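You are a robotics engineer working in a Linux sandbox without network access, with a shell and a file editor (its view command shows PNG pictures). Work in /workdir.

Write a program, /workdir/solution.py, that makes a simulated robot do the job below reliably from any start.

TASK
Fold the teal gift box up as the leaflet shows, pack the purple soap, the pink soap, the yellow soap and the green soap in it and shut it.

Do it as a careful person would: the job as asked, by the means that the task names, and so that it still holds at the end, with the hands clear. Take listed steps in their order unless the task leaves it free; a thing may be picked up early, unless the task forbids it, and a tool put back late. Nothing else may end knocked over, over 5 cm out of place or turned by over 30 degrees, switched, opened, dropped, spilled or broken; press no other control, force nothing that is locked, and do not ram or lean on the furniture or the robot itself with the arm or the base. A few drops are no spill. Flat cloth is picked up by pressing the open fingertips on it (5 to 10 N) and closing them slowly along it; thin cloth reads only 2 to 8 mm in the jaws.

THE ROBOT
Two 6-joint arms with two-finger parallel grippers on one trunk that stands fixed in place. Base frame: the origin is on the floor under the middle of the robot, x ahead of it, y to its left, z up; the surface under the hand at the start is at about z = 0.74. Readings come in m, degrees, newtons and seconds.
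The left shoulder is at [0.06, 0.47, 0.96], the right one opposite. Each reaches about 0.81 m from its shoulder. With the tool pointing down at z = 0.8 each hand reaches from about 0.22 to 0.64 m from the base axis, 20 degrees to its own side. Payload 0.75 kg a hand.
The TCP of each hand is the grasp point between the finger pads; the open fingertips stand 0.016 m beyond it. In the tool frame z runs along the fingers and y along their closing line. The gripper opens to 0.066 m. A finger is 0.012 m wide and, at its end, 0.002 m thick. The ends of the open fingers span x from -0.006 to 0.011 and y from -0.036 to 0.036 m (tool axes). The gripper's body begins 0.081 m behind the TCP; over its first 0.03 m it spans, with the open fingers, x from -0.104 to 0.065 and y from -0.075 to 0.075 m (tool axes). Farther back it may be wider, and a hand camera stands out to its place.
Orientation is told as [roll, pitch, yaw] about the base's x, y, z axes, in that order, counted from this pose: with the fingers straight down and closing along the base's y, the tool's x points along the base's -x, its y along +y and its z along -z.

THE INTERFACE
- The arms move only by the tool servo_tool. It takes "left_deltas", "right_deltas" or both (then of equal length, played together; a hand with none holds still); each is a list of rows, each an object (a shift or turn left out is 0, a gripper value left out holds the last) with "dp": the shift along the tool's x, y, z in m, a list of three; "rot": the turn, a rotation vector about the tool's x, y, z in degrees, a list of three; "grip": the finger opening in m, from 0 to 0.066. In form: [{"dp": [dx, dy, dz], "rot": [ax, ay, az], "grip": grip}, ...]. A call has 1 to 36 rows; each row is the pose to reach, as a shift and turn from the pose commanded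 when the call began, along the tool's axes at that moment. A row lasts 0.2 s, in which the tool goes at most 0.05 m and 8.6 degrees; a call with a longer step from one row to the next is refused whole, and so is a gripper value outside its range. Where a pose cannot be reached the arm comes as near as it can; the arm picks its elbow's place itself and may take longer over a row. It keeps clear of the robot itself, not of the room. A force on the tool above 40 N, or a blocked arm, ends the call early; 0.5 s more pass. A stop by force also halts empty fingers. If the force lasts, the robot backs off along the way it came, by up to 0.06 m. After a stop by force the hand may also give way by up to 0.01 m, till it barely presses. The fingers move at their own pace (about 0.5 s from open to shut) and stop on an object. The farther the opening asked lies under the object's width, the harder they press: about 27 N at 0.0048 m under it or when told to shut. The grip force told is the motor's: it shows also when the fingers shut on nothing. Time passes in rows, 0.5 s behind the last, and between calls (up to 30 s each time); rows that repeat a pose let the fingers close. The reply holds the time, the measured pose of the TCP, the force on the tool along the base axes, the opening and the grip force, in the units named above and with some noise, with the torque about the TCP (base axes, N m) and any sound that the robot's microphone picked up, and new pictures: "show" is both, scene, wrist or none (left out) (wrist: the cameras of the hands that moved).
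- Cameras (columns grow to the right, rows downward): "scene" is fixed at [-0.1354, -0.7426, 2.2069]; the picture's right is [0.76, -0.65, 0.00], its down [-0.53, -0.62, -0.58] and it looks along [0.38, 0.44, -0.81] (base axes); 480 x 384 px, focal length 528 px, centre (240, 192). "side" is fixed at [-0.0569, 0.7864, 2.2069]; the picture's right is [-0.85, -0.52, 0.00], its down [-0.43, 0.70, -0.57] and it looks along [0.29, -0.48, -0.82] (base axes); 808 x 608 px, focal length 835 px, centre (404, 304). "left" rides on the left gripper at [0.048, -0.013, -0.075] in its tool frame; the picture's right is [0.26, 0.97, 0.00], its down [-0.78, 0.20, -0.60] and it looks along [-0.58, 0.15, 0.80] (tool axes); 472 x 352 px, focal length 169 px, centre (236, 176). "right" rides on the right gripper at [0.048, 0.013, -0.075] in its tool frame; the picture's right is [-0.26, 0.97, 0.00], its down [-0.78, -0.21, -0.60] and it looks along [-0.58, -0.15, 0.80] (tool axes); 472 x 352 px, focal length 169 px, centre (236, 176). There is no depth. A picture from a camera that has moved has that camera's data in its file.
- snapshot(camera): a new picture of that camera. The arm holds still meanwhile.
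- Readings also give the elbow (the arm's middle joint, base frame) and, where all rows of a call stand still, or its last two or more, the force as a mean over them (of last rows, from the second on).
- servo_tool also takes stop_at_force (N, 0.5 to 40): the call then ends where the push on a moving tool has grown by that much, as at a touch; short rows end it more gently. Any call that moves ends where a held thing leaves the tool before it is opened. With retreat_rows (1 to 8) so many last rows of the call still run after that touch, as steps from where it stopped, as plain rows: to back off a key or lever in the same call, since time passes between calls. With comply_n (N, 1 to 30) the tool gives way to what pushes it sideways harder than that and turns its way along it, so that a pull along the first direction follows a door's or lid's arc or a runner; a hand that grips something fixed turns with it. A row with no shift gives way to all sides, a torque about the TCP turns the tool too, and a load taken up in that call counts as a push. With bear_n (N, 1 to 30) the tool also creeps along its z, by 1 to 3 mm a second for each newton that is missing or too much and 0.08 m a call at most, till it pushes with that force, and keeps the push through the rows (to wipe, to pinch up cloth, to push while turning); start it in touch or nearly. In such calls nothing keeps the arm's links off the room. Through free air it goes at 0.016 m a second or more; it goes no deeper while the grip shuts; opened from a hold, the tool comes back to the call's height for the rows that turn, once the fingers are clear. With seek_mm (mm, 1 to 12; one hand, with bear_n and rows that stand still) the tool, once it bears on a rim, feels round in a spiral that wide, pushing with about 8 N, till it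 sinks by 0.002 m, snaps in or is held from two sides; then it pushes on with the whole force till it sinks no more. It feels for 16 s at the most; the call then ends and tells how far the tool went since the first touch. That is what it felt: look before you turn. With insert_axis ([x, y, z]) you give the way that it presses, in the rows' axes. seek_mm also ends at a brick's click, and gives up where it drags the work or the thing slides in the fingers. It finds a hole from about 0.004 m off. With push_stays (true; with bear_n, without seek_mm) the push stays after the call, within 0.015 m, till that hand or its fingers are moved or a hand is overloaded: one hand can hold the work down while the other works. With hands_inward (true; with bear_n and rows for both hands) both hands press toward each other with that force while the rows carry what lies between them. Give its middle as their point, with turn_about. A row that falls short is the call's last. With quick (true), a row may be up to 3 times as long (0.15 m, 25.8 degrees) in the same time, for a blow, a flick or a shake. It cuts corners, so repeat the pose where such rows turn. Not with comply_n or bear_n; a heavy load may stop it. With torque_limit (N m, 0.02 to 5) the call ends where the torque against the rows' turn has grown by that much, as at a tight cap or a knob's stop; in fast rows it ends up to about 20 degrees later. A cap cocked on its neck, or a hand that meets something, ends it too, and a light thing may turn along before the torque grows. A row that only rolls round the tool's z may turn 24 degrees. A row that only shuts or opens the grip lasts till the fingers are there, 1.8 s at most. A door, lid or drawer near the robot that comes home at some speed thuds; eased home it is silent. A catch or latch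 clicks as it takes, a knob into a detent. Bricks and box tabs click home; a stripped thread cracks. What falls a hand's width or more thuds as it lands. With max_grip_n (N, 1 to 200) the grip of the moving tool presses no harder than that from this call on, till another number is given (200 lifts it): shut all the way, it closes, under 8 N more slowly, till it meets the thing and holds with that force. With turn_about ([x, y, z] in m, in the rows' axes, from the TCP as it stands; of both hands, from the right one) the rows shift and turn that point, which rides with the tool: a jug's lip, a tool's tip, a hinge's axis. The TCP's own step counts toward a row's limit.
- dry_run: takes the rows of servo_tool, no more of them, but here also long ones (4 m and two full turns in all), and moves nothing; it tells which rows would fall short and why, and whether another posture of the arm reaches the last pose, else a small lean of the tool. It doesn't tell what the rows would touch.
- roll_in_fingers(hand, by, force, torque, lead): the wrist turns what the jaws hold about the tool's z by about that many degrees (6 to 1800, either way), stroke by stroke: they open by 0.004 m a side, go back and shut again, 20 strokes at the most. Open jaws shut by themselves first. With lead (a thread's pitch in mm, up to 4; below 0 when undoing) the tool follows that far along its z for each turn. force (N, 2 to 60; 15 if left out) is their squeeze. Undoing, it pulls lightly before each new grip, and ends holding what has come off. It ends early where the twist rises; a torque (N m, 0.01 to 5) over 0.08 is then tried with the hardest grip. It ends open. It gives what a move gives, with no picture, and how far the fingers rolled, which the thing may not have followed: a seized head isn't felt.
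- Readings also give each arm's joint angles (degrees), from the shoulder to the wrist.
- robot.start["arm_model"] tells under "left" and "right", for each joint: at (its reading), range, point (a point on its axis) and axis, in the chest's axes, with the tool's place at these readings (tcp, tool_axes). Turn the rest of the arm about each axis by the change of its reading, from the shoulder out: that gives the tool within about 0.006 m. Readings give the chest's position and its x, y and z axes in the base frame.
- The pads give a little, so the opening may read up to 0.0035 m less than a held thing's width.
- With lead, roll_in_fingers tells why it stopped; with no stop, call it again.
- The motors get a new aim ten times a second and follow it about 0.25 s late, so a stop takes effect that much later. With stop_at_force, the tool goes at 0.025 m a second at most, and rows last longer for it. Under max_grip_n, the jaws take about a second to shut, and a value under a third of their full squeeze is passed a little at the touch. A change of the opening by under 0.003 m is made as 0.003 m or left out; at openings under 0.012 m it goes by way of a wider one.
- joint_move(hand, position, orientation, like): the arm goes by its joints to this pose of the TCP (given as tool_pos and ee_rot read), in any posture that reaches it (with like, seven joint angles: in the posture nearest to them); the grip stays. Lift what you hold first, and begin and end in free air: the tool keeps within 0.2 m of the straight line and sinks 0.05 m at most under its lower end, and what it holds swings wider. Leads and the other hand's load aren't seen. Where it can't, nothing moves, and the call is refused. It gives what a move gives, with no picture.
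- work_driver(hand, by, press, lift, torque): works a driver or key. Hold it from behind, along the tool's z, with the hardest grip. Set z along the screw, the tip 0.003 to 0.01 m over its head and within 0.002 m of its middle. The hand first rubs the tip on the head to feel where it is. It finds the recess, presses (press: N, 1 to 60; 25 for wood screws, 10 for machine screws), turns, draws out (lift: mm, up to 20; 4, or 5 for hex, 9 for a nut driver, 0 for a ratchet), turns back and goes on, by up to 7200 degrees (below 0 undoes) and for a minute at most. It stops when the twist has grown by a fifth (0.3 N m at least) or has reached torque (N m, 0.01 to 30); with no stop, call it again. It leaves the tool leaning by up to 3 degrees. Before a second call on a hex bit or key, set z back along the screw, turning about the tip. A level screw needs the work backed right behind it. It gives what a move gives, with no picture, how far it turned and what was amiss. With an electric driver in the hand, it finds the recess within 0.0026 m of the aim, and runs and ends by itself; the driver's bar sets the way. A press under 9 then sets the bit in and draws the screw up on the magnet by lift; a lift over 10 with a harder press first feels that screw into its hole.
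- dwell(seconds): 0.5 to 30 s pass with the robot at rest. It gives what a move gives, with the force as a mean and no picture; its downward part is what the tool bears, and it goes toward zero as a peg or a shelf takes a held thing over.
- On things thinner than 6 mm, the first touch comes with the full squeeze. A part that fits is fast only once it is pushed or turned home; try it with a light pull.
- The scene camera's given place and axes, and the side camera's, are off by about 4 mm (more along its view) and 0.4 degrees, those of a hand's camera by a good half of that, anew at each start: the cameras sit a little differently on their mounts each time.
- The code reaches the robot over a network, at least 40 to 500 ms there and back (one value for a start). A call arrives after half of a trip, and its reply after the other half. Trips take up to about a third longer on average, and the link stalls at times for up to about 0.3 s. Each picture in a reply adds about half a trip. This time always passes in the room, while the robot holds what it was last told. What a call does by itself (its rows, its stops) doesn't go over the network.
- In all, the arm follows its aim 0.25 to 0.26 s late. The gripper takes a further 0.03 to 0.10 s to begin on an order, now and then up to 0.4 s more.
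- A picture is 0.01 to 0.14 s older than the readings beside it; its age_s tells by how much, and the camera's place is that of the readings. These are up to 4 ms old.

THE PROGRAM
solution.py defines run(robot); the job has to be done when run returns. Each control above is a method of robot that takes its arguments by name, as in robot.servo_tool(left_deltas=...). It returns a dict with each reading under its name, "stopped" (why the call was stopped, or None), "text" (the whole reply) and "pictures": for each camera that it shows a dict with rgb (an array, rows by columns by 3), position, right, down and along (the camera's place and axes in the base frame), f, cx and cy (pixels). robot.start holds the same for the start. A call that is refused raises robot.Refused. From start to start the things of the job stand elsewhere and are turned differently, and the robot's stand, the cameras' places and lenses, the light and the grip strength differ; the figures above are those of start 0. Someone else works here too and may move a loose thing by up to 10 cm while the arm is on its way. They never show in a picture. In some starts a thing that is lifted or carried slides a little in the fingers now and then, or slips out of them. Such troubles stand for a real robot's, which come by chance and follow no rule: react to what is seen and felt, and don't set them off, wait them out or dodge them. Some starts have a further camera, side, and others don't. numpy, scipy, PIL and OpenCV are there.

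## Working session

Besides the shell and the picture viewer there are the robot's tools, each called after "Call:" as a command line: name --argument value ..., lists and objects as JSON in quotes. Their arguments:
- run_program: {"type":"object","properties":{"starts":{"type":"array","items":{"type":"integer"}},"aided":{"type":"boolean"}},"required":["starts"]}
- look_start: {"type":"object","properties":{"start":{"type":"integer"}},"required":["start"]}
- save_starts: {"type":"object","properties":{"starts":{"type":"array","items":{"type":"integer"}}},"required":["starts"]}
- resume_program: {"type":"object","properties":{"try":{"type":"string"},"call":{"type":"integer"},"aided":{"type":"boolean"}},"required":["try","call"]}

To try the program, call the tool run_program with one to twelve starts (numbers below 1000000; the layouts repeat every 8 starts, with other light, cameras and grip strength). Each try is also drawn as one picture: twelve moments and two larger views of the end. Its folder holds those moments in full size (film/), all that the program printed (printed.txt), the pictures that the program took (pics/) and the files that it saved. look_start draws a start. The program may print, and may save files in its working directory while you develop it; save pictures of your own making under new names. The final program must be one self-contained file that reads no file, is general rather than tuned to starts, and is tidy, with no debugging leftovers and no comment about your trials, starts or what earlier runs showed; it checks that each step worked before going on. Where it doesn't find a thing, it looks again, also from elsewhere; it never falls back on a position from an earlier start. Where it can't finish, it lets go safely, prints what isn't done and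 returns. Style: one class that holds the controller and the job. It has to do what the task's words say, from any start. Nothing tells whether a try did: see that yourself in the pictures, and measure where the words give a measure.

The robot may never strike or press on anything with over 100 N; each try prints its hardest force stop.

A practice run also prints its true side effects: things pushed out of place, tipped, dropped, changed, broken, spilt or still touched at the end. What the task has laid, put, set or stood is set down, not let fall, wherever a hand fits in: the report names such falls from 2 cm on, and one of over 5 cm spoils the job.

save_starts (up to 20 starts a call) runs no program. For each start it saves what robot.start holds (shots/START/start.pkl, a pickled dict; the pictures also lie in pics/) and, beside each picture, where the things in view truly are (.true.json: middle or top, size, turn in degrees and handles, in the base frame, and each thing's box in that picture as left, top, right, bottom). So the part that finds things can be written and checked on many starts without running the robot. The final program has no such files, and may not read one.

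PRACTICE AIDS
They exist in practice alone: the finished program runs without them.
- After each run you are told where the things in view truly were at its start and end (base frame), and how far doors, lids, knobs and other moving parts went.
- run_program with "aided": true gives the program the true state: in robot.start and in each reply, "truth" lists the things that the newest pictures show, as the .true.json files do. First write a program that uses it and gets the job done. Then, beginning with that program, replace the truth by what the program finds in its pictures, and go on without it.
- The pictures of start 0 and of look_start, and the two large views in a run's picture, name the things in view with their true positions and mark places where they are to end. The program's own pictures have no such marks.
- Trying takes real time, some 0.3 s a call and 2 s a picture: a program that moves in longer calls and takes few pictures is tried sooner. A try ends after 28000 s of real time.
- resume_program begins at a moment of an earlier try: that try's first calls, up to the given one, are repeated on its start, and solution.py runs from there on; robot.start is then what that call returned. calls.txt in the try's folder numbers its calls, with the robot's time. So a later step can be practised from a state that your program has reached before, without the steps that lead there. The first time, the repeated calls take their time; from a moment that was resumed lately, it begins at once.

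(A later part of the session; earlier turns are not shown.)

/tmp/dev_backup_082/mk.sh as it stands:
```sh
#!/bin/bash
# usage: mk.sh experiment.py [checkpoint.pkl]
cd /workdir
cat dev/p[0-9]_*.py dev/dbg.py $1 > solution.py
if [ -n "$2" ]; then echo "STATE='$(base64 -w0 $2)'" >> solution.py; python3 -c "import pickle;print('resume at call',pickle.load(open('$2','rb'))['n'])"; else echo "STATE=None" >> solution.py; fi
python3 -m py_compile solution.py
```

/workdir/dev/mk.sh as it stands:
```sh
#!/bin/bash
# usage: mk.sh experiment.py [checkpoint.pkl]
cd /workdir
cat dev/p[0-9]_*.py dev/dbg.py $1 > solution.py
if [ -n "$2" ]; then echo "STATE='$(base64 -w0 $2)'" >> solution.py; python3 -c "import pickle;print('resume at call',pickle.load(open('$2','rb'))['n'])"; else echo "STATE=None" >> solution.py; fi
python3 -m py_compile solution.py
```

Call:
run_program --starts '[39,40,41,42,43,44,45,46]'

```text
start 39: the program ran to its end; ended at 1108 s after 546 calls; force stops 0; side effects: none; picture: runs/096_start39/film.png
truly, at the start (base frame, m): teal gift box middle [0.402, -0.002, 0.741], turned -84.0 degrees; purple soap middle [0.443, 0.202, 0.749], turned -75.0 degrees; teal gift box inside top [0.404, -0.002, 0.743], turned -84.0 degrees; pink soap middle [0.613, 0.293, 0.749], turned -123.0 degrees; yellow soap middle [0.379, -0.273, 0.749], turned -95.0 degrees; green soap middle [0.563, -0.224, 0.749], turned -65.0 degrees; teal gift box right front ear middle [0.335, -0.142, 0.741], turned to 0.0 degrees (shut 90.0, open 0.0); teal gift box right side middle [0.416, -0.133, 0.741], turned to 0.0 degrees (shut 90.0, open 0.0); teal gift box front wall middle [0.323, -0.01, 0.741], turned to -0.0 degrees (shut 90.0, open 0.0); teal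 gift box wall top middle [0.299, -0.013, 0.741], turned to -0.0 degrees (shut 90.0, open 0.0); teal gift box inner wall middle [0.276, -0.015, 0.741], turned to -0.0 degrees (shut 90.0, open 0.0); teal gift box left front ear middle [0.307, 0.121, 0.741], turned to 0.0 degrees (shut 90.0, open 0.0); teal gift box left side middle [0.388, 0.13, 0.741], turned to 0.0 degrees (shut 90.0, open 0.0); teal gift box right back ear middle [0.494, -0.125, 0.741], turned to 0.0 degrees (shut 90.0, open 0.0); teal gift box left back ear middle [0.467, 0.137, 0.741], turned to 0.0 degrees (shut 90.0, open 0.0); teal gift box back wall middle [0.481, 0.006, 0.741], turned to -0.0 degrees (shut 90.0, open 0.0)
truly, at the end (base frame, m): teal gift box middle [0.37, 0.049, 0.741], turned -176.0 degrees; purple soap middle [0.394, 0.04, 0.752], turned -177.0 degrees; teal gift box inside top [0.37, 0.047, 0.743], turned -176.0 degrees; pink soap middle [0.444, 0.048, 0.752], turned -176.0 degrees; yellow soap middle [0.348, 0.042, 0.752], turned -178.0 degrees; green soap middle [0.297, 0.043, 0.752], turned -175.0 degrees; teal gift box wall top middle [0.366, 0.105, 0.783], turned to 83.5 degrees (shut 90.0, open 0.0); teal gift box front wall middle [0.366, 0.108, 0.762], turned to 89.3 degrees (shut 90.0, open 0.0); teal gift box lid flap middle [0.367, 0.097, 0.767], turned to 86.7 degrees (shut 90.0, open 0.0); teal gift box inner wall middle [0.366, 0.101, 0.763], turned to 95.4 degrees (shut 90.0, open 0.0); teal gift box lid middle [0.37, 0.042, 0.783], turned to 92.6 degrees (shut 90.0, open 0.0); teal gift box right front ear middle [0.28, 0.099, 0.762], turned to 89.5 degrees (shut 90.0, open 0.0); teal gift box left side middle [0.481, 0.056, 0.762], turned to 89.7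 degrees (shut 90.0, open 0.0); teal gift box back wall middle [0.374, -0.011, 0.762], turned to 86.9 degrees (shut 90.0, open 0.0); teal gift box right lid wing middle [0.265, 0.037, 0.768], turned to 95.3 degrees (shut 90.0, open 0.0); teal gift box right side middle [0.258, 0.042, 0.762], turned to 89.7 degrees (shut 90.0, open 0.0)
truly, parts that move: teal gift box right front ear turns from 90 (shut) to 0 (open) degrees: 0 at the start, 0 to 143.7 on the way, 89.5 at the end; teal gift box right side turns from 90 (shut) to 0 (open) degrees: 0 at the start, -0.1 to 131 on the way, 89.7 at the end; teal gift box front wall turns from 90 (shut) to 0 (open) degrees: -0 at the start, -3.7 to 92.2 on the way, 89.3 at the end; teal gift box wall top turns from 90 (shut) to 0 (open) degrees: -0 at the start, -3 to 94 on the way, 83.5 at the end; teal gift box inner wall turns from 90 (shut) to 0 (open) degrees: -0 at the start, -6.1 to 121.4 on the way, 95.4 at the end; teal gift box left front ear turns from 90 (shut) to 0 (open) degrees: 0 at the start, 0 to 139.8 on the way, 89.5 at the end; teal gift box left side turns from 90 (shut) to 0 (open) degrees: 0 at the start, -0.1 to 133.2 on the way, 89.7 at the end; teal gift box right back ear turns from 90 (shut) to 0 (open) degrees: 0 at the start, 0 to 144.3 on the way, 94.4 at the end
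park soap: the right hand holds 0.0 mm
pack soap: the left hand cannot reach [ 0.361 -0.409  0.825]
The box is folded, packed and shut.

start 40: the program ran to its end; ended at 1029 s after 495 calls; force stops 0; side effects: none; picture: runs/096_start40/film.png
truly, at the start (base frame, m): teal gift box middle [0.388, -0.002, 0.741], turned -101.0 degrees; purple soap middle [0.404, 0.27, 0.749], turned -46.0 degrees; teal gift box inside top [0.389, -0.002, 0.743], turned -101.0 degrees; pink soap middle [0.604, 0.185, 0.749], turned -60.0 degrees; yellow soap middle [0.395, -0.284, 0.749], turned -68.0 degrees; green soap middle [0.506, -0.23, 0.749], turned -107.0 degrees; teal gift box left front ear middle [0.333, 0.143, 0.741], turned to 0.0 degrees (shut 90.0, open 0.0); teal gift box left side middle [0.413, 0.128, 0.741], turned to 0.0 degrees (shut 90.0, open 0.0); teal gift box front wall middle [0.309, 0.013, 0.741], turned to -0.0 degrees (shut 90.0, open 0.0); teal gift box wall top middle [0.286, 0.018, 0.741], turned to -0.0 degrees (shut 90.0, open 0.0); teal gift box inner wall middle [0.263, 0.022, 0.741], turned to -0.0 degrees (shut 90.0, open 0.0); teal gift box left back ear middle [0.49, 0.113, 0.741], turned to 0.0 degrees (shut 90.0, open 0.0); teal gift box right front ear middle [0.283, -0.116, 0.741], turned to 0.0 degrees (shut 90.0, open 0.0); teal gift box right side middle [0.363, -0.131, 0.741], turned to 0.0 degrees (shut 90.0, open 0.0); teal gift box back wall middle [0.466, -0.017, 0.741], turned to -0.0 degrees (shut 90.0, open 0.0); teal gift box right back ear middle [0.441, -0.146, 0.741], turned to 0.0 degrees (shut 90.0, open 0.0)
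truly, at the end (base frame, m): teal gift box middle [0.366, 0.04, 0.741], turned -179.0 degrees; purple soap middle [0.39, 0.036, 0.752], turned -179.0 degrees; pink soap middle [0.438, 0.038, 0.752], turned -179.0 degrees; yellow soap middle [0.344, 0.037, 0.752], turned -179.0 degrees; green soap middle [0.293, 0.038, 0.752], turned -178.0 degrees; teal gift box wall top middle [0.365, 0.096, 0.783], turned to 83.3 degrees (shut 90.0, open 0.0); teal gift box front wall middle [0.365, 0.1, 0.762], turned to 89.3 degrees (shut 90.0, open 0.0); teal gift box lid flap middle [0.365, 0.088, 0.766], turned to 86.2 degrees (shut 90.0, open 0.0); teal gift box inner wall middle [0.365, 0.093, 0.763], turned to 95.6 degrees (shut 90.0, open 0.0); teal gift box left front ear middle [0.451, 0.098, 0.762], turned to 89.5 degrees (shut 90.0, open 0.0); teal gift box lid middle [0.366, 0.033, 0.782], turned to 93.1 degrees (shut 90.0, open 0.0); teal gift box left lid wing middle [0.471, 0.037, 0.768], turned to 98.9 degrees (shut 90.0, open 0.0); teal gift box back wall middle [0.367, -0.02, 0.762], turned to 86.9 degrees (shut 90.0, open 0.0); teal gift box left side middle [0.478, 0.042, 0.762], turned to 89.7 degrees (shut 90.0, open 0.0); teal gift box left back ear middle [0.455, -0.014, 0.762], turned to 89.3 degrees (shut 90.0, open 0.0); teal gift box right side middle [0.254, 0.039, 0.762], turned to 89.7 degrees (shut 90.0, open 0.0)
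truly, parts that move: teal gift box left front ear turns from 90 (shut) to 0 (open) degrees: 0 at the start, 0 to 143 on the way, 89.5 at the end; teal gift box left side turns from 90 (shut) to 0 (open) degrees: 0 at the start, 0 to 133.4 on the way, 89.7 at the end; teal gift box front wall turns from 90 (shut) to 0 (open) degrees: -0 at the start, -3.2 to 92.2 on the way, 89.3 at the end; teal gift box wall top turns from 90 (shut) to 0 (open) degrees: -0 at the start, -3.7 to 94.1 on the way, 83.3 at the end; teal gift box inner wall turns from 90 (shut) to 0 (open) degrees: -0 at the start, -7.1 to 121.6 on the way, 95.6 at the end; teal gift box left back ear turns from 90 (shut) to 0 (open) degrees: 0 at the start, 0 to 143.7 on the way, 89.3 at the end; teal gift box right front ear turns from 90 (shut) to 0 (open) degrees: 0 at the start, 0 to 139.4 on the way, 89.5 at the end; teal gift box right side turns from 90 (shut) to 0 (open) degrees: 0 at the start, 0 to 133.9 on the way, 89.7 at the end
The box is folded, packed and shut.

start 41: the program ran to its end; ended at 1215 s after 514 calls; force stops 0; side effects: none; picture: runs/096_start41/film.png
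truly, at the start (base frame, m): teal gift box middle [0.38, 0.002, 0.741], turned -94.0 degrees; purple soap middle [0.305, 0.281, 0.749], turned -85.0 degrees; teal gift box inside top [0.382, 0.001, 0.743], turned -94.0 degrees; pink soap middle [0.574, 0.206, 0.749], turned -94.0 degrees; yellow soap middle [0.306, -0.218, 0.749], turned -99.0 degrees; green soap middle [0.549, -0.213, 0.749], turned -49.0 degrees; teal gift box left side middle [0.39, 0.133, 0.741], turned to 0.0 degrees (shut 90.0, open 0.0); teal gift box left front ear middle [0.309, 0.139, 0.741], turned to 0.0 degrees (shut 90.0, open 0.0); teal gift box left back ear middle [0.469, 0.127, 0.741], turned to 0.0 degrees (shut 90.0, open 0.0); teal gift box right front ear middle [0.29, -0.124, 0.741], turned to 0.0 degrees (shut 90.0, open 0.0); teal gift box wall top middle [0.277, 0.009, 0.741], turned to -0.0 degrees (shut 90.0, open 0.0); teal gift box front wall middle [0.301, 0.007, 0.741], turned to -0.0 degrees (shut 90.0, open 0.0); teal gift box inner wall middle [0.254, 0.011, 0.741], turned to -0.0 degrees (shut 90.0, open 0.0); teal gift box right side middle [0.371, -0.13, 0.741], turned to 0.0 degrees (shut 90.0, open 0.0); teal gift box left lid wing middle [0.546, 0.112, 0.741], turned to 0.0 degrees (shut 90.0, open 0.0); teal gift box back wall middle [0.46, -0.004, 0.741], turned to -0.0 degrees (shut 90.0, open 0.0)
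truly, at the end (base frame, m): teal gift box middle [0.372, 0.039, 0.741], turned -179.0 degrees; purple soap middle [0.395, 0.032, 0.752], turned -179.0 degrees; teal gift box inside top [0.372, 0.037, 0.743], turned -179.0 degrees; pink soap middle [0.443, 0.034, 0.752], turned -178.0 degrees; yellow soap middle [0.348, 0.036, 0.752], turned -179.0 degrees; green soap middle [0.299, 0.035, 0.752], turned -179.0 degrees; teal gift box wall top middle [0.371, 0.095, 0.783], turned to 83.0 degrees (shut 90.0, open 0.0); teal gift box front wall middle [0.37, 0.098, 0.762], turned to 89.3 degrees (shut 90.0, open 0.0); teal gift box inner wall middle [0.371, 0.091, 0.763], turned to 96.0 degrees (shut 90.0, open 0.0); teal gift box lid flap middle [0.371, 0.087, 0.764], turned to 85.3 degrees (shut 90.0, open 0.0); teal gift box left front ear middle [0.457, 0.096, 0.762], turned to 89.5 degrees (shut 90.0, open 0.0); teal gift box lid middle [0.372, 0.032, 0.781], turned to 94.1 degrees (shut 90.0, open 0.0); teal gift box right front ear middle [0.284, 0.093, 0.762], turned to 89.5 degrees (shut 90.0, open 0.0); teal gift box left lid wing middle [0.477, 0.036, 0.767], turned to 98.0 degrees (shut 90.0, open 0.0); teal gift box back wall middle [0.373, -0.021, 0.762], turned to 87.1 degrees (shut 90.0, open 0.0); teal gift box left side middle [0.483, 0.041, 0.762], turned to 89.3 degrees (shut 90.0, open 0.0)
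truly, parts that move: teal gift box left side turns from 90 (shut) to 0 (open) degrees: 0 at the start, 0 to 130.4 on the way, 89.3 at the end; teal gift box left front ear turns from 90 (shut) to 0 (open) degrees: 0 at the start, 0 to 142.6 on the way, 89.5 at the end; teal gift box left back ear turns from 90 (shut) to 0 (open) degrees: 0 at the start, 0 to 144.1 on the way, 89.5 at the end; teal gift box right front ear turns from 90 (shut) to 0 (open) degrees: 0 at the start, -0.7 to 140.8 on the way, 89.5 at the end; teal gift box wall top turns from 90 (shut) to 0 (open) degrees: -0 at the start, -3.4 to 94.4 on the way, 83 at the end; teal gift box front wall turns from 90 (shut) to 0 (open) degrees: -0 at the start, -3.8 to 92.4 on the way, 89.3 at the end; teal gift box inner wall turns from 90 (shut) to 0 (open) degrees: -0 at the start, -6.6 to 122.2 on the way, 96 at the end; teal gift box right side turns from 90 (shut) to 0 (open) degrees: 0 at the start, -0.1 to 134.4 on the way, 88.6 at the end
pack soap: the right hand holds 0.0 mm
The box is folded, packed and shut.

start 42: the program ran to its end; ended at 964 s after 487 calls; force stops 4, the hardest at 43 N; side effects: none; picture: runs/096_start42/film.png
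truly, at the start (base frame, m): teal gift box middle [0.395, 0.04, 0.741], turned -89.0 degrees; purple soap middle [0.426, 0.257, 0.749], turned -124.0 degrees; teal gift box inside top [0.397, 0.04, 0.743], turned -89.0 degrees; pink soap middle [0.587, 0.273, 0.749], turned -65.0 degrees; yellow soap middle [0.304, -0.189, 0.749], turned -130.0 degrees; green soap middle [0.476, -0.22, 0.749], turned -68.0 degrees; teal gift box right front ear middle [0.317, -0.094, 0.741], turned to 0.0 degrees (shut 90.0, open 0.0); teal gift box right side middle [0.399, -0.093, 0.741], turned to 0.0 degrees (shut 90.0, open 0.0); teal gift box left side middle [0.392, 0.172, 0.741], turned to 0.0 degrees (shut 90.0, open 0.0); teal gift box left back ear middle [0.471, 0.173, 0.741], turned to 0.0 degrees (shut 90.0, open 0.0); teal gift box left front ear middle [0.311, 0.17, 0.741], turned to 0.0 degrees (shut 90.0, open 0.0); teal gift box right back ear middle [0.478, -0.09, 0.741], turned to 0.0 degrees (shut 90.0, open 0.0); teal gift box front wall middle [0.316, 0.038, 0.741], turned to -0.0 degrees (shut 90.0, open 0.0); teal gift box wall top middle [0.292, 0.037, 0.741], turned to -0.0 degrees (shut 90.0, open 0.0); teal gift box inner wall middle [0.268, 0.037, 0.741], turned to -0.0 degrees (shut 90.0, open 0.0); teal gift box left lid wing middle [0.549, 0.165, 0.741], turned to 0.0 degrees (shut 90.0, open 0.0)
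truly, at the end (base frame, m): teal gift box middle [0.383, 0.089, 0.742], turned -179.0 degrees; purple soap middle [0.426, 0.257, 0.749], turned -124.0 degrees; teal gift box inside top [0.383, 0.087, 0.743], turned -179.0 degrees; pink soap middle [0.587, 0.273, 0.749], turned -65.0 degrees; yellow soap middle [0.315, -0.247, 0.749], turned -90.0 degrees; green soap middle [0.477, -0.246, 0.749], turned -91.0 degrees; teal gift box wall top middle [0.383, 0.145, 0.783], turned to 83.2 degrees (shut 90.0, open 0.0); teal gift box front wall middle [0.383, 0.148, 0.762], turned to 89.3 degrees (shut 90.0, open 0.0); teal gift box inner wall middle [0.383, 0.141, 0.763], turned to 95.7 degrees (shut 90.0, open 0.0); teal gift box lid flap middle [0.387, -0.136, 0.742], turned to -0.2 degrees (shut 90.0, open 0.0); teal gift box right front ear middle [0.297, 0.143, 0.762], turned to 89.5 degrees (shut 90.0, open 0.0); teal gift box left front ear middle [0.469, 0.146, 0.762], turned to 89.5 degrees (shut 90.0, open 0.0); teal gift box lid middle [0.386, -0.066, 0.742], turned to 0.3 degrees (shut 90.0, open 0.0); teal gift box right lid wing middle [0.282, -0.069, 0.756], turned to 103.2 degrees (shut 90.0, open 0.0); teal gift box right side middle [0.272, 0.087, 0.762], turned to 89.6 degrees (shut 90.0, open 0.0); teal gift box left side middle [0.495, 0.09, 0.762], turned to 89.6 degrees (shut 90.0, open 0.0)
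truly, parts that move: teal gift box right front ear turns from 90 (shut) to 0 (open) degrees: 0 at the start, -22.6 to 139.7 on the way, 89.5 at the end; teal gift box right side turns from 90 (shut) to 0 (open) degrees: 0 at the start, -0.1 to 143.9 on the way, 89.6 at the end; teal gift box left side turns from 90 (shut) to 0 (open) degrees: 0 at the start, -0.1 to 135 on the way, 89.6 at the end; teal gift box left back ear turns from 90 (shut) to 0 (open) degrees: 0 at the start, -1.5 to 142.5 on the way, 83.8 at the end; teal gift box left front ear turns from 90 (shut) to 0 (open) degrees: 0 at the start, -1 to 142.2 on the way, 89.5 at the end; teal gift box right back ear turns from 90 (shut) to 0 (open) degrees: 0 at the start, -22.2 to 140.8 on the way, 82.9 at the end; teal gift box front wall turns from 90 (shut) to 0 (open) degrees: -0 at the start, -2.4 to 91.9 on the way, 89.3 at the end; teal gift box wall top turns from 90 (shut) to 0 (open) degrees: -0 at the start, -4.1 to 94 on the way, 83.2 at the end
park soap: the right hand cannot reach [ 0.725 -0.346  0.821]
park soap: the right hand cannot reach [ 0.724 -0.346  0.821]
fold flap: the arm was stopped in row 4 (right hand): the force on the tool passed its limit at 40 N (the readings are from after the stop); the commanded pose is now the measured one
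fold flap: the arm was stopped in row 3 (right hand): the force on the tool passed its limit at 40 N (the readings are from after the stop); the commanded pose is now the measured one
fold flap: the arm was stopped in row 3 (right hand): the force on the tool passed its limit at 40 N (the readings are from after the stop); the commanded pose is now the measured one
fold flap: the arm was stopped in row 4 (right hand): the force on the tool passed its limit at 43 N (the readings are from after the stop); the commanded pose is now the measured one
Giving up: the tuck does not stay folded. Not done: fold the lid's flaps, fold the back wall up, pack the soaps, shut the lid.

start 43: the program ran to its end; ended at 1119 s after 469 calls; force stops 0; side effects: none; picture: runs/096_start43/film.png
truly, at the start (base frame, m): teal gift box middle [0.385, -0.019, 0.741], turned -95.0 degrees; purple soap middle [0.331, 0.287, 0.749], turned -66.0 degrees; teal gift box inside top [0.387, -0.019, 0.743], turned -95.0 degrees; pink soap middle [0.508, 0.283, 0.749], turned -134.0 degrees; yellow soap middle [0.298, -0.246, 0.749], turned -104.0 degrees; green soap middle [0.415, -0.236, 0.749], turned -58.0 degrees; teal gift box right front ear middle [0.292, -0.143, 0.741], turned to 0.0 degrees (shut 90.0, open 0.0); teal gift box right side middle [0.373, -0.15, 0.741], turned to 0.0 degrees (shut 90.0, open 0.0); teal gift box left front ear middle [0.316, 0.12, 0.741], turned to 0.0 degrees (shut 90.0, open 0.0); teal gift box right back ear middle [0.451, -0.157, 0.741], turned to 0.0 degrees (shut 90.0, open 0.0); teal gift box left side middle [0.397, 0.113, 0.741], turned to 0.0 degrees (shut 90.0, open 0.0); teal gift box front wall middle [0.305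, -0.011, 0.741], turned to -0.0 degrees (shut 90.0, open 0.0); teal gift box wall top middle [0.282, -0.009, 0.741], turned to -0.0 degrees (shut 90.0, open 0.0); teal gift box inner wall middle [0.258, -0.007, 0.741], turned to -0.0 degrees (shut 90.0, open 0.0); teal gift box left back ear middle [0.476, 0.105, 0.741], turned to 0.0 degrees (shut 90.0, open 0.0); teal gift box back wall middle [0.464, -0.026, 0.741], turned to -0.0 degrees (shut 90.0, open 0.0)
truly, at the end (base frame, m): teal gift box middle [0.367, 0.042, 0.741], turned -179.0 degrees; purple soap middle [0.392, 0.039, 0.752], turned -178.0 degrees; teal gift box inside top [0.367, 0.04, 0.743], turned -179.0 degrees; pink soap middle [0.44, 0.041, 0.752], turned -178.0 degrees; yellow soap middle [0.345, 0.039, 0.752], turned -178.0 degrees; green soap middle [0.294, 0.038, 0.752], turned 180.0 degrees; teal gift box wall top middle [0.366, 0.098, 0.783], turned to 83.3 degrees (shut 90.0, open 0.0); teal gift box front wall middle [0.366, 0.101, 0.762], turned to 89.3 degrees (shut 90.0, open 0.0); teal gift box inner wall middle [0.366, 0.094, 0.763], turned to 95.7 degrees (shut 90.0, open 0.0); teal gift box lid flap middle [0.366, 0.09, 0.762], turned to 84.5 degrees (shut 90.0, open 0.0); teal gift box left front ear middle [0.452, 0.1, 0.762], turned to 89.5 degrees (shut 90.0, open 0.0); teal gift box lid middle [0.367, 0.035, 0.78], turned to 95.0 degrees (shut 90.0, open 0.0); teal gift box right front ear middle [0.28, 0.096, 0.762], turned to 89.5 degrees (shut 90.0, open 0.0); teal gift box left side middle [0.479, 0.044, 0.762], turned to 89.6 degrees (shut 90.0, open 0.0); teal gift box back wall middle [0.369, -0.018, 0.762], turned to 87.1 degrees (shut 90.0, open 0.0); teal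 gift box left back ear middle [0.457, -0.012, 0.762], turned to 89.3 degrees (shut 90.0, open 0.0)
truly, parts that move: teal gift box right front ear turns from 90 (shut) to 0 (open) degrees: 0 at the start, 0 to 142.5 on the way, 89.5 at the end; teal gift box right side turns from 90 (shut) to 0 (open) degrees: 0 at the start, -0.1 to 127 on the way, 88.6 at the end; teal gift box left front ear turns from 90 (shut) to 0 (open) degrees: 0 at the start, 0 to 142.4 on the way, 89.5 at the end; teal gift box right back ear turns from 90 (shut) to 0 (open) degrees: 0 at the start, 0 to 143.3 on the way, 90.4 at the end; teal gift box left side turns from 90 (shut) to 0 (open) degrees: 0 at the start, -0.1 to 128.4 on the way, 89.6 at the end; teal gift box front wall turns from 90 (shut) to 0 (open) degrees: -0 at the start, -7.2 to 92.5 on the way, 89.3 at the end; teal gift box wall top turns from 90 (shut) to 0 (open) degrees: -0 at the start, -2.8 to 94 on the way, 83.3 at the end; teal gift box inner wall turns from 90 (shut) to 0 (open) degrees: -0 at the start, -5.7 to 123.7 on the way, 95.7 at the end
The box is folded, packed and shut.

start 44: the program ran to its end; ended at 1352 s after 555 calls; force stops 2, the hardest at 40 N; side effects: none; picture: runs/096_start44/film.png
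truly, at the start (base frame, m): teal gift box middle [0.387, 0.028, 0.741], turned -59.0 degrees; purple soap middle [0.434, 0.323, 0.749], turned -83.0 degrees; teal gift box inside top [0.388, 0.029, 0.743], turned -59.0 degrees; pink soap middle [0.551, 0.316, 0.749], turned -103.0 degrees; yellow soap middle [0.508, -0.168, 0.749], turned -112.0 degrees; green soap middle [0.603, -0.264, 0.749], turned -54.0 degrees; teal gift box right front ear middle [0.386, -0.127, 0.741], turned to 0.0 degrees (shut 90.0, open 0.0); teal gift box wall top middle [0.298, -0.026, 0.741], turned to -0.0 degrees (shut 90.0, open 0.0); teal gift box inner wall middle [0.278, -0.038, 0.741], turned to -0.0 degrees (shut 90.0, open 0.0); teal gift box front wall middle [0.319, -0.014, 0.741], turned to -0.0 degrees (shut 90.0, open 0.0); teal gift box right side middle [0.456, -0.085, 0.741], turned to 0.0 degrees (shut 90.0, open 0.0); teal gift box left back ear middle [0.385, 0.182, 0.741], turned to 0.0 degrees (shut 90.0, open 0.0); teal gift box right back ear middle [0.523, -0.043, 0.741], turned to 0.0 degrees (shut 90.0, open 0.0); teal gift box left side middle [0.318, 0.141, 0.741], turned to 0.0 degrees (shut 90.0, open 0.0); teal gift box left lid wing middle [0.457, 0.214, 0.741], turned to 0.0 degrees (shut 90.0, open 0.0); teal gift box back wall middle [0.455, 0.07, 0.741], turned to -0.0 degrees (shut 90.0, open 0.0)
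truly, at the end (base frame, m): teal gift box middle [0.375, 0.057, 0.741], turned -177.0 degrees; purple soap middle [0.407, 0.05, 0.752], turned 175.0 degrees; teal gift box inside top [0.375, 0.055, 0.743], turned -177.0 degrees; pink soap middle [0.453, 0.055, 0.752], turned -180.0 degrees; yellow soap middle [0.353, 0.056, 0.752], turned -177.0 degrees; green soap middle [0.302, 0.051, 0.752], turned -176.0 degrees; teal gift box wall top middle [0.372, 0.113, 0.783], turned to 82.5 degrees (shut 90.0, open 0.0); teal gift box lid flap middle [0.372, 0.104, 0.769], turned to 87.5 degrees (shut 90.0, open 0.0); teal gift box front wall middle [0.371, 0.116, 0.762], turned to 89.3 degrees (shut 90.0, open 0.0); teal gift box inner wall middle [0.372, 0.109, 0.763], turned to 96.4 degrees (shut 90.0, open 0.0); teal gift box lid middle [0.375, 0.05, 0.784], turned to 91.6 degrees (shut 90.0, open 0.0); teal gift box right front ear middle [0.286, 0.108, 0.762], turned to 89.5 degrees (shut 90.0, open 0.0); teal gift box left lid wing middle [0.479, 0.058, 0.769], turned to 100.8 degrees (shut 90.0, open 0.0); teal gift box left side middle [0.486, 0.063, 0.762], turned to 89.7 degrees (shut 90.0, open 0.0); teal gift box right lid wing middle [0.27, 0.047, 0.769], turned to 96.7 degrees (shut 90.0, open 0.0); teal gift box back wall middle [0.378, -0.003, 0.762], turned to 86.8 degrees (shut 90.0, open 0.0)
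truly, parts that move: teal gift box right front ear turns from 90 (shut) to 0 (open) degrees: 0 at the start, 0 to 144.2 on the way, 89.5 at the end; teal gift box wall top turns from 90 (shut) to 0 (open) degrees: -0 at the start, -3 to 94 on the way, 82.5 at the end; teal gift box inner wall turns from 90 (shut) to 0 (open) degrees: -0 at the start, -6.1 to 122.5 on the way, 96.4 at the end; teal gift box front wall turns from 90 (shut) to 0 (open) degrees: -0 at the start, -2.9 to 92.4 on the way, 89.3 at the end; teal gift box right side turns from 90 (shut) to 0 (open) degrees: 0 at the start, -0.1 to 133.3 on the way, 88.6 at the end; teal gift box left back ear turns from 90 (shut) to 0 (open) degrees: 0 at the start, 0 to 143.6 on the way, 94 at the end; teal gift box right back ear turns from 90 (shut) to 0 (open) degrees: 0 at the start, 0 to 144.7 on the way, 94 at the end; teal gift box left side turns from 90 (shut) to 0 (open) degrees: 0 at the start, -0.1 to 129.9 on the way, 89.7 at the end
raise front: the arm was stopped in row 3 (right hand): the force on the tool passed its limit at 40 N (the readings are from after the stop); the commanded pose is now the measured one
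pack soap: the arm was stopped in row 1 (right hand): the force on the tool passed its limit at 40 N (the readings are from after the stop); the commanded pose is now the measured one
pack soap: the right hand holds 0.0 mm
The box is folded, packed and shut.

start 45: the program ran to its end; ended at 1162 s after 476 calls; force stops 0; side effects: none; picture: runs/096_start45/film.png
truly, at the start (base frame, m): teal gift box middle [0.403, 0.03, 0.741], turned -87.0 degrees; purple soap middle [0.4, 0.305, 0.749], turned -98.0 degrees; teal gift box inside top [0.404, 0.03, 0.743], turned -87.0 degrees; pink soap middle [0.583, 0.272, 0.749], turned -66.0 degrees; yellow soap middle [0.308, -0.215, 0.749], turned -73.0 degrees; green soap middle [0.587, -0.198, 0.749], turned -85.0 degrees; teal gift box right front ear middle [0.329, -0.106, 0.741], turned to 0.0 degrees (shut 90.0, open 0.0); teal gift box right side middle [0.41, -0.102, 0.741], turned to 0.0 degrees (shut 90.0, open 0.0); teal gift box left side middle [0.395, 0.162, 0.741], turned to 0.0 degrees (shut 90.0, open 0.0); teal gift box left front ear middle [0.314, 0.157, 0.741], turned to 0.0 degrees (shut 90.0, open 0.0); teal gift box front wall middle [0.323, 0.025, 0.741], turned to -0.0 degrees (shut 90.0, open 0.0); teal gift box wall top middle [0.299, 0.024, 0.741], turned to -0.0 degrees (shut 90.0, open 0.0); teal gift box inner wall middle [0.276, 0.023, 0.741], turned to -0.0 degrees (shut 90.0, open 0.0); teal gift box left back ear middle [0.474, 0.166, 0.741], turned to 0.0 degrees (shut 90.0, open 0.0); teal gift box right back ear middle [0.489, -0.097, 0.741], turned to 0.0 degrees (shut 90.0, open 0.0); teal gift box back wall middle [0.482, 0.034, 0.741], turned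 to -0.0 degrees (shut 90.0, open 0.0)
truly, at the end (base frame, m): teal gift box middle [0.37, 0.049, 0.741], turned -177.0 degrees; purple soap middle [0.393, 0.046, 0.752], turned -177.0 degrees; teal gift box inside top [0.37, 0.048, 0.743], turned -177.0 degrees; pink soap middle [0.444, 0.046, 0.752], turned -177.0 degrees; yellow soap middle [0.346, 0.049, 0.752], turned -176.0 degrees; green soap middle [0.3, 0.048, 0.752], turned -176.0 degrees; teal gift box wall top middle [0.367, 0.105, 0.783], turned to 81.5 degrees (shut 90.0, open 0.0); teal gift box front wall middle [0.367, 0.109, 0.762], turned to 89.3 degrees (shut 90.0, open 0.0); teal gift box inner wall middle [0.367, 0.102, 0.763], turned to 97.4 degrees (shut 90.0, open 0.0); teal gift box lid flap middle [0.368, 0.097, 0.762], turned to 84.3 degrees (shut 90.0, open 0.0); teal gift box lid middle [0.37, 0.042, 0.78], turned to 95.1 degrees (shut 90.0, open 0.0); teal gift box right front ear middle [0.281, 0.101, 0.762], turned to 89.5 degrees (shut 90.0, open 0.0); teal gift box left lid wing middle [0.475, 0.049, 0.765], turned to 98.2 degrees (shut 90.0, open 0.0); teal gift box left side middle [0.481, 0.055, 0.762], turned to 89.5 degrees (shut 90.0, open 0.0); teal gift box back wall middle [0.373, -0.011, 0.762], turned to 87.1 degrees (shut 90.0, open 0.0); teal gift box right lid wing middle [0.265, 0.039, 0.765], turned to 95.3 degrees (shut 90.0, open 0.0)
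truly, parts that move: teal gift box right front ear turns from 90 (shut) to 0 (open) degrees: 0 at the start, 0 to 142.8 on the way, 89.5 at the end; teal gift box right side turns from 90 (shut) to 0 (open) degrees: 0 at the start, 0 to 128.2 on the way, 89.5 at the end; teal gift box left side turns from 90 (shut) to 0 (open) degrees: 0 at the start, 0 to 131.9 on the way, 89.5 at the end; teal gift box left front ear turns from 90 (shut) to 0 (open) degrees: 0 at the start, 0 to 142.6 on the way, 89.5 at the end; teal gift box front wall turns from 90 (shut) to 0 (open) degrees: -0 at the start, -3.9 to 92.2 on the way, 89.3 at the end; teal gift box wall top turns from 90 (shut) to 0 (open) degrees: -0 at the start, -3.1 to 94 on the way, 81.5 at the end; teal gift box inner wall turns from 90 (shut) to 0 (open) degrees: -0 at the start, -6.3 to 121.5 on the way, 97.4 at the end; teal gift box left back ear turns from 90 (shut) to 0 (open) degrees: 0 at the start, -0.1 to 142.9 on the way, 89.5 at the end
The box is folded, packed and shut.

start 46: the program ran to its end; ended at 1018 s after 457 calls; force stops 0; side effects: none; picture: runs/096_start46/film.png
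truly, at the start (base frame, m): teal gift box middle [0.401, 0.014, 0.741], turned -93.0 degrees; purple soap middle [0.382, 0.235, 0.749], turned -72.0 degrees; teal gift box inside top [0.403, 0.014, 0.743], turned -93.0 degrees; pink soap middle [0.556, 0.276, 0.749], turned -66.0 degrees; yellow soap middle [0.467, -0.233, 0.749], turned -88.0 degrees; green soap middle [0.616, -0.274, 0.749], turned -95.0 degrees; teal gift box right front ear middle [0.313, -0.114, 0.741], turned to 0.0 degrees (shut 90.0, open 0.0); teal gift box right side middle [0.394, -0.118, 0.741], turned to 0.0 degrees (shut 90.0, open 0.0); teal gift box left side middle [0.409, 0.146, 0.741], turned to 0.0 degrees (shut 90.0, open 0.0); teal gift box left front ear middle [0.327, 0.15, 0.741], turned to 0.0 degrees (shut 90.0, open 0.0); teal gift box right back ear middle [0.473, -0.122, 0.741], turned to 0.0 degrees (shut 90.0, open 0.0); teal gift box left back ear middle [0.487, 0.141, 0.741], turned to 0.0 degrees (shut 90.0, open 0.0); teal gift box front wall middle [0.322, 0.018, 0.741], turned to -0.0 degrees (shut 90.0, open 0.0); teal gift box wall top middle [0.298, 0.019, 0.741], turned to -0.0 degrees (shut 90.0, open 0.0); teal gift box inner wall middle [0.274, 0.021, 0.741], turned to -0.0 degrees (shut 90.0, open 0.0); teal gift box back wall middle [0.481, 0.009, 0.741], turned to -0.0 degrees (shut 90.0, open 0.0)
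truly, at the end (base frame, m): teal gift box middle [0.367, 0.052, 0.741], turned -176.0 degrees; purple soap middle [0.394, 0.043, 0.752], turned -179.0 degrees; teal gift box inside top [0.367, 0.05, 0.743], turned -176.0 degrees; pink soap middle [0.441, 0.047, 0.752], turned -175.0 degrees; yellow soap middle [0.344, 0.045, 0.752], turned -176.0 degrees; green soap middle [0.295, 0.035, 0.752], turned -176.0 degrees; teal gift box wall top middle [0.363, 0.107, 0.783], turned to 80.6 degrees (shut 90.0, open 0.0); teal gift box lid flap middle [0.364, 0.099, 0.768], turned to 86.9 degrees (shut 90.0, open 0.0); teal gift box front wall middle [0.363, 0.111, 0.762], turned to 89.3 degrees (shut 90.0, open 0.0); teal gift box inner wall middle [0.364, 0.104, 0.764], turned to 98.3 degrees (shut 90.0, open 0.0); teal gift box left front ear middle [0.449, 0.113, 0.762], turned to 89.5 degrees (shut 90.0, open 0.0); teal gift box lid middle [0.368, 0.044, 0.783], turned to 92.3 degrees (shut 90.0, open 0.0); teal gift box right front ear middle [0.278, 0.101, 0.762], turned to 89.5 degrees (shut 90.0, open 0.0); teal gift box left lid wing middle [0.472, 0.054, 0.769], turned to 99.6 degrees (shut 90.0, open 0.0); teal gift box left side middle [0.478, 0.059, 0.762], turned to 89.7 degrees (shut 90.0, open 0.0); teal gift box back wall middle [0.371, -0.009, 0.762], turned to 86.9 degrees (shut 90.0, open 0.0)
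truly, parts that move: teal gift box right front ear turns from 90 (shut) to 0 (open) degrees: 0 at the start, 0 to 143.1 on the way, 89.5 at the end; teal gift box right side turns from 90 (shut) to 0 (open) degrees: 0 at the start, -0.1 to 132.3 on the way, 88.5 at the end; teal gift box left side turns from 90 (shut) to 0 (open) degrees: 0 at the start, -0.1 to 132 on the way, 89.7 at the end; teal gift box left front ear turns from 90 (shut) to 0 (open) degrees: 0 at the start, 0 to 139.6 on the way, 89.5 at the end; teal gift box right back ear turns from 90 (shut) to 0 (open) degrees: 0 at the start, 0 to 144.5 on the way, 94.6 at the end; teal gift box left back ear turns from 90 (shut) to 0 (open) degrees: 0 at the start, 0 to 143.6 on the way, 94.6 at the end; teal gift box front wall turns from 90 (shut) to 0 (open) degrees: -0 at the start, -8.2 to 92.3 on the way, 89.3 at the end; teal gift box wall top turns from 90 (shut) to 0 (open) degrees: -0 at the start, -2.1 to 93.9 on the way, 80.6 at the end
The box is folded, packed and shut.
```

```bash
cd /workdir; dev/mk.sh dev/full.py; cat dev/full.py
```

```text
def main(s):
    job(s)
    for _ in range(2):
        s.wait(30); s.shot('left'); s.shot('right'); s.report('later')
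```

Call:
run_program --starts '[42,44,39]' --aided true

```text
start 42: the program ran to its end; ended at 905 s after 452 calls; force stops 4, the hardest at 42 N; side effects: none; picture: runs/097_start42/film.png
truly, at the start (base frame, m): teal gift box middle [0.395, 0.04, 0.741], turned -89.0 degrees; purple soap middle [0.426, 0.257, 0.749], turned -124.0 degrees; teal gift box inside top [0.397, 0.04, 0.743], turned -89.0 degrees; pink soap middle [0.587, 0.273, 0.749], turned -65.0 degrees; yellow soap middle [0.304, -0.189, 0.749], turned -130.0 degrees; green soap middle [0.476, -0.22, 0.749], turned -68.0 degrees; teal gift box right front ear middle [0.317, -0.094, 0.741], turned to 0.0 degrees (shut 90.0, open 0.0); teal gift box right side middle [0.399, -0.093, 0.741], turned to 0.0 degrees (shut 90.0, open 0.0); teal gift box left side middle [0.392, 0.172, 0.741], turned to 0.0 degrees (shut 90.0, open 0.0); teal gift box left back ear middle [0.471, 0.173, 0.741], turned to 0.0 degrees (shut 90.0, open 0.0); teal gift box left front ear middle [0.311, 0.17, 0.741], turned to 0.0 degrees (shut 90.0, open 0.0); teal gift box right back ear middle [0.478, -0.09, 0.741], turned to 0.0 degrees (shut 90.0, open 0.0); teal gift box front wall middle [0.316, 0.038, 0.741], turned to -0.0 degrees (shut 90.0, open 0.0); teal gift box wall top middle [0.292, 0.037, 0.741], turned to -0.0 degrees (shut 90.0, open 0.0); teal gift box inner wall middle [0.268, 0.037, 0.741], turned to -0.0 degrees (shut 90.0, open 0.0); teal gift box left lid wing middle [0.549, 0.165, 0.741], turned to 0.0 degrees (shut 90.0, open 0.0)
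truly, at the end (base frame, m): teal gift box middle [0.386, 0.087, 0.742], turned -180.0 degrees; purple soap middle [0.426, 0.257, 0.749], turned -124.0 degrees; teal gift box inside top [0.386, 0.085, 0.743], turned -180.0 degrees; pink soap middle [0.587, 0.273, 0.749], turned -65.0 degrees; yellow soap middle [0.315, -0.247, 0.749], turned -91.0 degrees; green soap middle [0.476, -0.247, 0.749], turned -90.0 degrees; teal gift box wall top middle [0.386, 0.143, 0.783], turned to 83.9 degrees (shut 90.0, open 0.0); teal gift box front wall middle [0.386, 0.146, 0.762], turned to 89.3 degrees (shut 90.0, open 0.0); teal gift box inner wall middle [0.386, 0.139, 0.763], turned to 95.1 degrees (shut 90.0, open 0.0); teal gift box lid flap middle [0.386, -0.138, 0.742], turned to 0.5 degrees (shut 90.0, open 0.0); teal gift box right front ear middle [0.3, 0.143, 0.762], turned to 89.5 degrees (shut 90.0, open 0.0); teal gift box left front ear middle [0.472, 0.143, 0.762], turned to 89.5 degrees (shut 90.0, open 0.0); teal gift box lid middle [0.386, -0.067, 0.742], turned to -0.3 degrees (shut 90.0, open 0.0); teal gift box right side middle [0.274, 0.087, 0.762], turned to 89.7 degrees (shut 90.0, open 0.0); teal gift box right lid wing middle [0.282, -0.07, 0.756], turned to 103.2 degrees (shut 90.0, open 0.0); teal gift box left side middle [0.497, 0.087, 0.762], turned to 89.6 degrees (shut 90.0, open 0.0)
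truly, parts that move: teal gift box right front ear turns from 90 (shut) to 0 (open) degrees: 0 at the start, -17.3 to 138.8 on the way, 89.5 at the end; teal gift box right side turns from 90 (shut) to 0 (open) degrees: 0 at the start, -0.1 to 142 on the way, 89.7 at the end; teal gift box left side turns from 90 (shut) to 0 (open) degrees: 0 at the start, -0.1 to 135.4 on the way, 89.6 at the end; teal gift box left back ear turns from 90 (shut) to 0 (open) degrees: 0 at the start, -2.1 to 143.1 on the way, 83.9 at the end; teal gift box left front ear turns from 90 (shut) to 0 (open) degrees: 0 at the start, -1.6 to 143 on the way, 89.5 at the end; teal gift box right back ear turns from 90 (shut) to 0 (open) degrees: 0 at the start, -17.1 to 142.4 on the way, 83.6 at the end; teal gift box front wall turns from 90 (shut) to 0 (open) degrees: -0 at the start, -2 to 91.8 on the way, 89.3 at the end; teal gift box wall top turns from 90 (shut) to 0 (open) degrees: -0 at the start, -4.1 to 94 on the way, 83.9 at the end
fold flap: the arm was stopped in row 4 (right hand): the force on the tool passed its limit at 40 N (the readings are from after the stop); the comma
fold flap: the arm was stopped in row 4 (right hand): the force on the tool passed its limit at 40 N (the readings are from after the stop); the comma
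fold flap: the arm was stopped in row 3 (right hand): the force on the tool passed its limit at 42 N (the readings are from after the stop); the comma
fold flap: the arm was stopped in row 4 (right hand): the force on the tool passed its limit at 40 N (the readings are from after the stop); the comma
Trouble the tuck does not stay folded
SUMMARY done 5 calls 452 back=-0 front=89 inner=95 lbe=84 lfe=90 ls=90 lw=100 lid=-0 rbe=84 rfe=90 rs=90 rw=103 top=84 tuck=0

start 44: the program ran to its end; ended at 1283 s after 498 calls; force stops 0; side effects: none; picture: runs/097_start44/film.png
truly, at the start (base frame, m): teal gift box middle [0.387, 0.028, 0.741], turned -59.0 degrees; purple soap middle [0.434, 0.323, 0.749], turned -83.0 degrees; teal gift box inside top [0.388, 0.029, 0.743], turned -59.0 degrees; pink soap middle [0.551, 0.316, 0.749], turned -103.0 degrees; yellow soap middle [0.508, -0.168, 0.749], turned -112.0 degrees; green soap middle [0.603, -0.264, 0.749], turned -54.0 degrees; teal gift box right front ear middle [0.386, -0.127, 0.741], turned to 0.0 degrees (shut 90.0, open 0.0); teal gift box wall top middle [0.298, -0.026, 0.741], turned to -0.0 degrees (shut 90.0, open 0.0); teal gift box inner wall middle [0.278, -0.038, 0.741], turned to -0.0 degrees (shut 90.0, open 0.0); teal gift box front wall middle [0.319, -0.014, 0.741], turned to -0.0 degrees (shut 90.0, open 0.0); teal gift box right side middle [0.456, -0.085, 0.741], turned to 0.0 degrees (shut 90.0, open 0.0); teal gift box left back ear middle [0.385, 0.182, 0.741], turned to 0.0 degrees (shut 90.0, open 0.0); teal gift box right back ear middle [0.523, -0.043, 0.741], turned to 0.0 degrees (shut 90.0, open 0.0); teal gift box left side middle [0.318, 0.141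, 0.741], turned to 0.0 degrees (shut 90.0, open 0.0); teal gift box left lid wing middle [0.457, 0.214, 0.741], turned to 0.0 degrees (shut 90.0, open 0.0); teal gift box back wall middle [0.455, 0.07, 0.741], turned to -0.0 degrees (shut 90.0, open 0.0)
truly, at the end (base frame, m): teal gift box middle [0.374, 0.061, 0.741], turned -177.0 degrees; purple soap middle [0.401, 0.055, 0.752], turned -175.0 degrees; teal gift box inside top [0.374, 0.059, 0.743], turned -177.0 degrees; pink soap middle [0.45, 0.061, 0.752], turned -177.0 degrees; yellow soap middle [0.352, 0.057, 0.752], turned -177.0 degrees; green soap middle [0.304, 0.054, 0.752], turned -177.0 degrees; teal gift box wall top middle [0.371, 0.117, 0.783], turned to 82.3 degrees (shut 90.0, open 0.0); teal gift box lid flap middle [0.372, 0.108, 0.768], turned to 87.0 degrees (shut 90.0, open 0.0); teal gift box front wall middle [0.371, 0.12, 0.762], turned to 89.3 degrees (shut 90.0, open 0.0); teal gift box inner wall middle [0.371, 0.113, 0.763], turned to 96.6 degrees (shut 90.0, open 0.0); teal gift box lid middle [0.375, 0.054, 0.783], turned to 92.2 degrees (shut 90.0, open 0.0); teal gift box right front ear middle [0.285, 0.112, 0.762], turned to 89.5 degrees (shut 90.0, open 0.0); teal gift box left lid wing middle [0.48, 0.062, 0.769], turned to 96.6 degrees (shut 90.0, open 0.0); teal gift box left side middle [0.486, 0.067, 0.762], turned to 89.3 degrees (shut 90.0, open 0.0); teal gift box right lid wing middle [0.268, 0.05, 0.769], turned to 92.4 degrees (shut 90.0, open 0.0); teal gift box right side middle [0.263, 0.054, 0.762], turned to 89.5 degrees (shut 90.0, open 0.0)
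truly, parts that move: teal gift box right front ear turns from 90 (shut) to 0 (open) degrees: 0 at the start, 0 to 143.9 on the way, 89.5 at the end; teal gift box wall top turns from 90 (shut) to 0 (open) degrees: -0 at the start, -2.2 to 94.1 on the way, 82.3 at the end; teal gift box inner wall turns from 90 (shut) to 0 (open) degrees: -0 at the start, -5.3 to 121.6 on the way, 96.6 at the end; teal gift box front wall turns from 90 (shut) to 0 (open) degrees: -0 at the start, -3.6 to 92.2 on the way, 89.3 at the end; teal gift box right side turns from 90 (shut) to 0 (open) degrees: 0 at the start, -0.1 to 132.3 on the way, 89.5 at the end; teal gift box left back ear turns from 90 (shut) to 0 (open) degrees: 0 at the start, 0 to 143.6 on the way, 91 at the end; teal gift box right back ear turns from 90 (shut) to 0 (open) degrees: 0 at the start, 0 to 144.2 on the way, 89.6 at the end; teal gift box left side turns from 90 (shut) to 0 (open) degrees: 0 at the start, -0.1 to 131.7 on the way, 89.3 at the end
pack soap: the left hand holds 0.0 mm
SUMMARY done 9 calls 498 back=90 front=89 inner=97 lbe=91 lfe=90 ls=89 lw=97 lid=92 rbe=90 rfe=90 rs=90 rw=92 top=82 tuck=87

start 39: the program ran to its end; ended at 1264 s after 605 calls; force stops 0; side effects: none; picture: runs/097_start39/film.png
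truly, at the start (base frame, m): teal gift box middle [0.402, -0.002, 0.741], turned -84.0 degrees; purple soap middle [0.443, 0.202, 0.749], turned -75.0 degrees; teal gift box inside top [0.404, -0.002, 0.743], turned -84.0 degrees; pink soap middle [0.613, 0.293, 0.749], turned -123.0 degrees; yellow soap middle [0.379, -0.273, 0.749], turned -95.0 degrees; green soap middle [0.563, -0.224, 0.749], turned -65.0 degrees; teal gift box right front ear middle [0.335, -0.142, 0.741], turned to 0.0 degrees (shut 90.0, open 0.0); teal gift box right side middle [0.416, -0.133, 0.741], turned to 0.0 degrees (shut 90.0, open 0.0); teal gift box front wall middle [0.323, -0.01, 0.741], turned to -0.0 degrees (shut 90.0, open 0.0); teal gift box wall top middle [0.299, -0.013, 0.741], turned to -0.0 degrees (shut 90.0, open 0.0); teal gift box inner wall middle [0.276, -0.015, 0.741], turned to -0.0 degrees (shut 90.0, open 0.0); teal gift box left front ear middle [0.307, 0.121, 0.741], turned to 0.0 degrees (shut 90.0, open 0.0); teal gift box left side middle [0.388, 0.13, 0.741], turned to 0.0 degrees (shut 90.0, open 0.0); teal gift box right back ear middle [0.494, -0.125, 0.741], turned to 0.0 degrees (shut 90.0, open 0.0); teal gift box left back ear middle [0.467, 0.137, 0.741], turned to 0.0 degrees (shut 90.0, open 0.0); teal gift box back wall middle [0.481, 0.006, 0.741], turned to -0.0 degrees (shut 90.0, open 0.0)
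truly, at the end (base frame, m): teal gift box middle [0.371, 0.045, 0.741], turned -177.0 degrees; purple soap middle [0.396, 0.034, 0.752], turned -176.0 degrees; teal gift box inside top [0.371, 0.044, 0.743], turned -177.0 degrees; pink soap middle [0.444, 0.04, 0.752], turned -176.0 degrees; yellow soap middle [0.347, 0.04, 0.752], turned -177.0 degrees; green soap middle [0.3, 0.035, 0.752], turned -177.0 degrees; teal gift box wall top middle [0.368, 0.101, 0.783], turned to 81.6 degrees (shut 90.0, open 0.0); teal gift box front wall middle [0.368, 0.105, 0.762], turned to 89.3 degrees (shut 90.0, open 0.0); teal gift box inner wall middle [0.368, 0.097, 0.763], turned to 97.3 degrees (shut 90.0, open 0.0); teal gift box lid flap middle [0.368, 0.093, 0.763], turned to 85.0 degrees (shut 90.0, open 0.0); teal gift box lid middle [0.371, 0.038, 0.781], turned to 94.5 degrees (shut 90.0, open 0.0); teal gift box right front ear middle [0.282, 0.096, 0.762], turned to 89.5 degrees (shut 90.0, open 0.0); teal gift box left side middle [0.483, 0.052, 0.762], turned to 89.5 degrees (shut 90.0, open 0.0); teal gift box back wall middle [0.374, -0.015, 0.762], turned to 87.1 degrees (shut 90.0, open 0.0); teal gift box right lid wing middle [0.266, 0.034, 0.766], turned to 95.1 degrees (shut 90.0, open 0.0); teal gift box right side middle [0.259, 0.039, 0.762], turned to 89.4 degrees (shut 90.0, open 0.0)
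truly, parts that move: teal gift box right front ear turns from 90 (shut) to 0 (open) degrees: 0 at the start, 0 to 141.2 on the way, 89.5 at the end; teal gift box right side turns from 90 (shut) to 0 (open) degrees: 0 at the start, -0.1 to 132.1 on the way, 89.4 at the end; teal gift box front wall turns from 90 (shut) to 0 (open) degrees: -0 at the start, -3.2 to 92.2 on the way, 89.3 at the end; teal gift box wall top turns from 90 (shut) to 0 (open) degrees: -0 at the start, -3.6 to 94 on the way, 81.6 at the end; teal gift box inner wall turns from 90 (shut) to 0 (open) degrees: -0 at the start, -5.9 to 121.8 on the way, 97.3 at the end; teal gift box left front ear turns from 90 (shut) to 0 (open) degrees: 0 at the start, 0 to 141.9 on the way, 89.5 at the end; teal gift box left side turns from 90 (shut) to 0 (open) degrees: 0 at the start, -0.1 to 132.8 on the way, 89.5 at the end; teal gift box right back ear turns from 90 (shut) to 0 (open) degrees: 0 at the start, 0 to 143.9 on the way, 89.4 at the end
pack soap: the left hand holds 0.0 mm
pack soap: the pink soap lies too near the lid
pack soap: the yellow soap is not where it was
SUMMARY done 9 calls 605 back=87 front=89 inner=97 lbe=89 lfe=90 ls=90 lw=99 lid=94 rbe=89 rfe=90 rs=89 rw=95 top=82 tuck=85
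```

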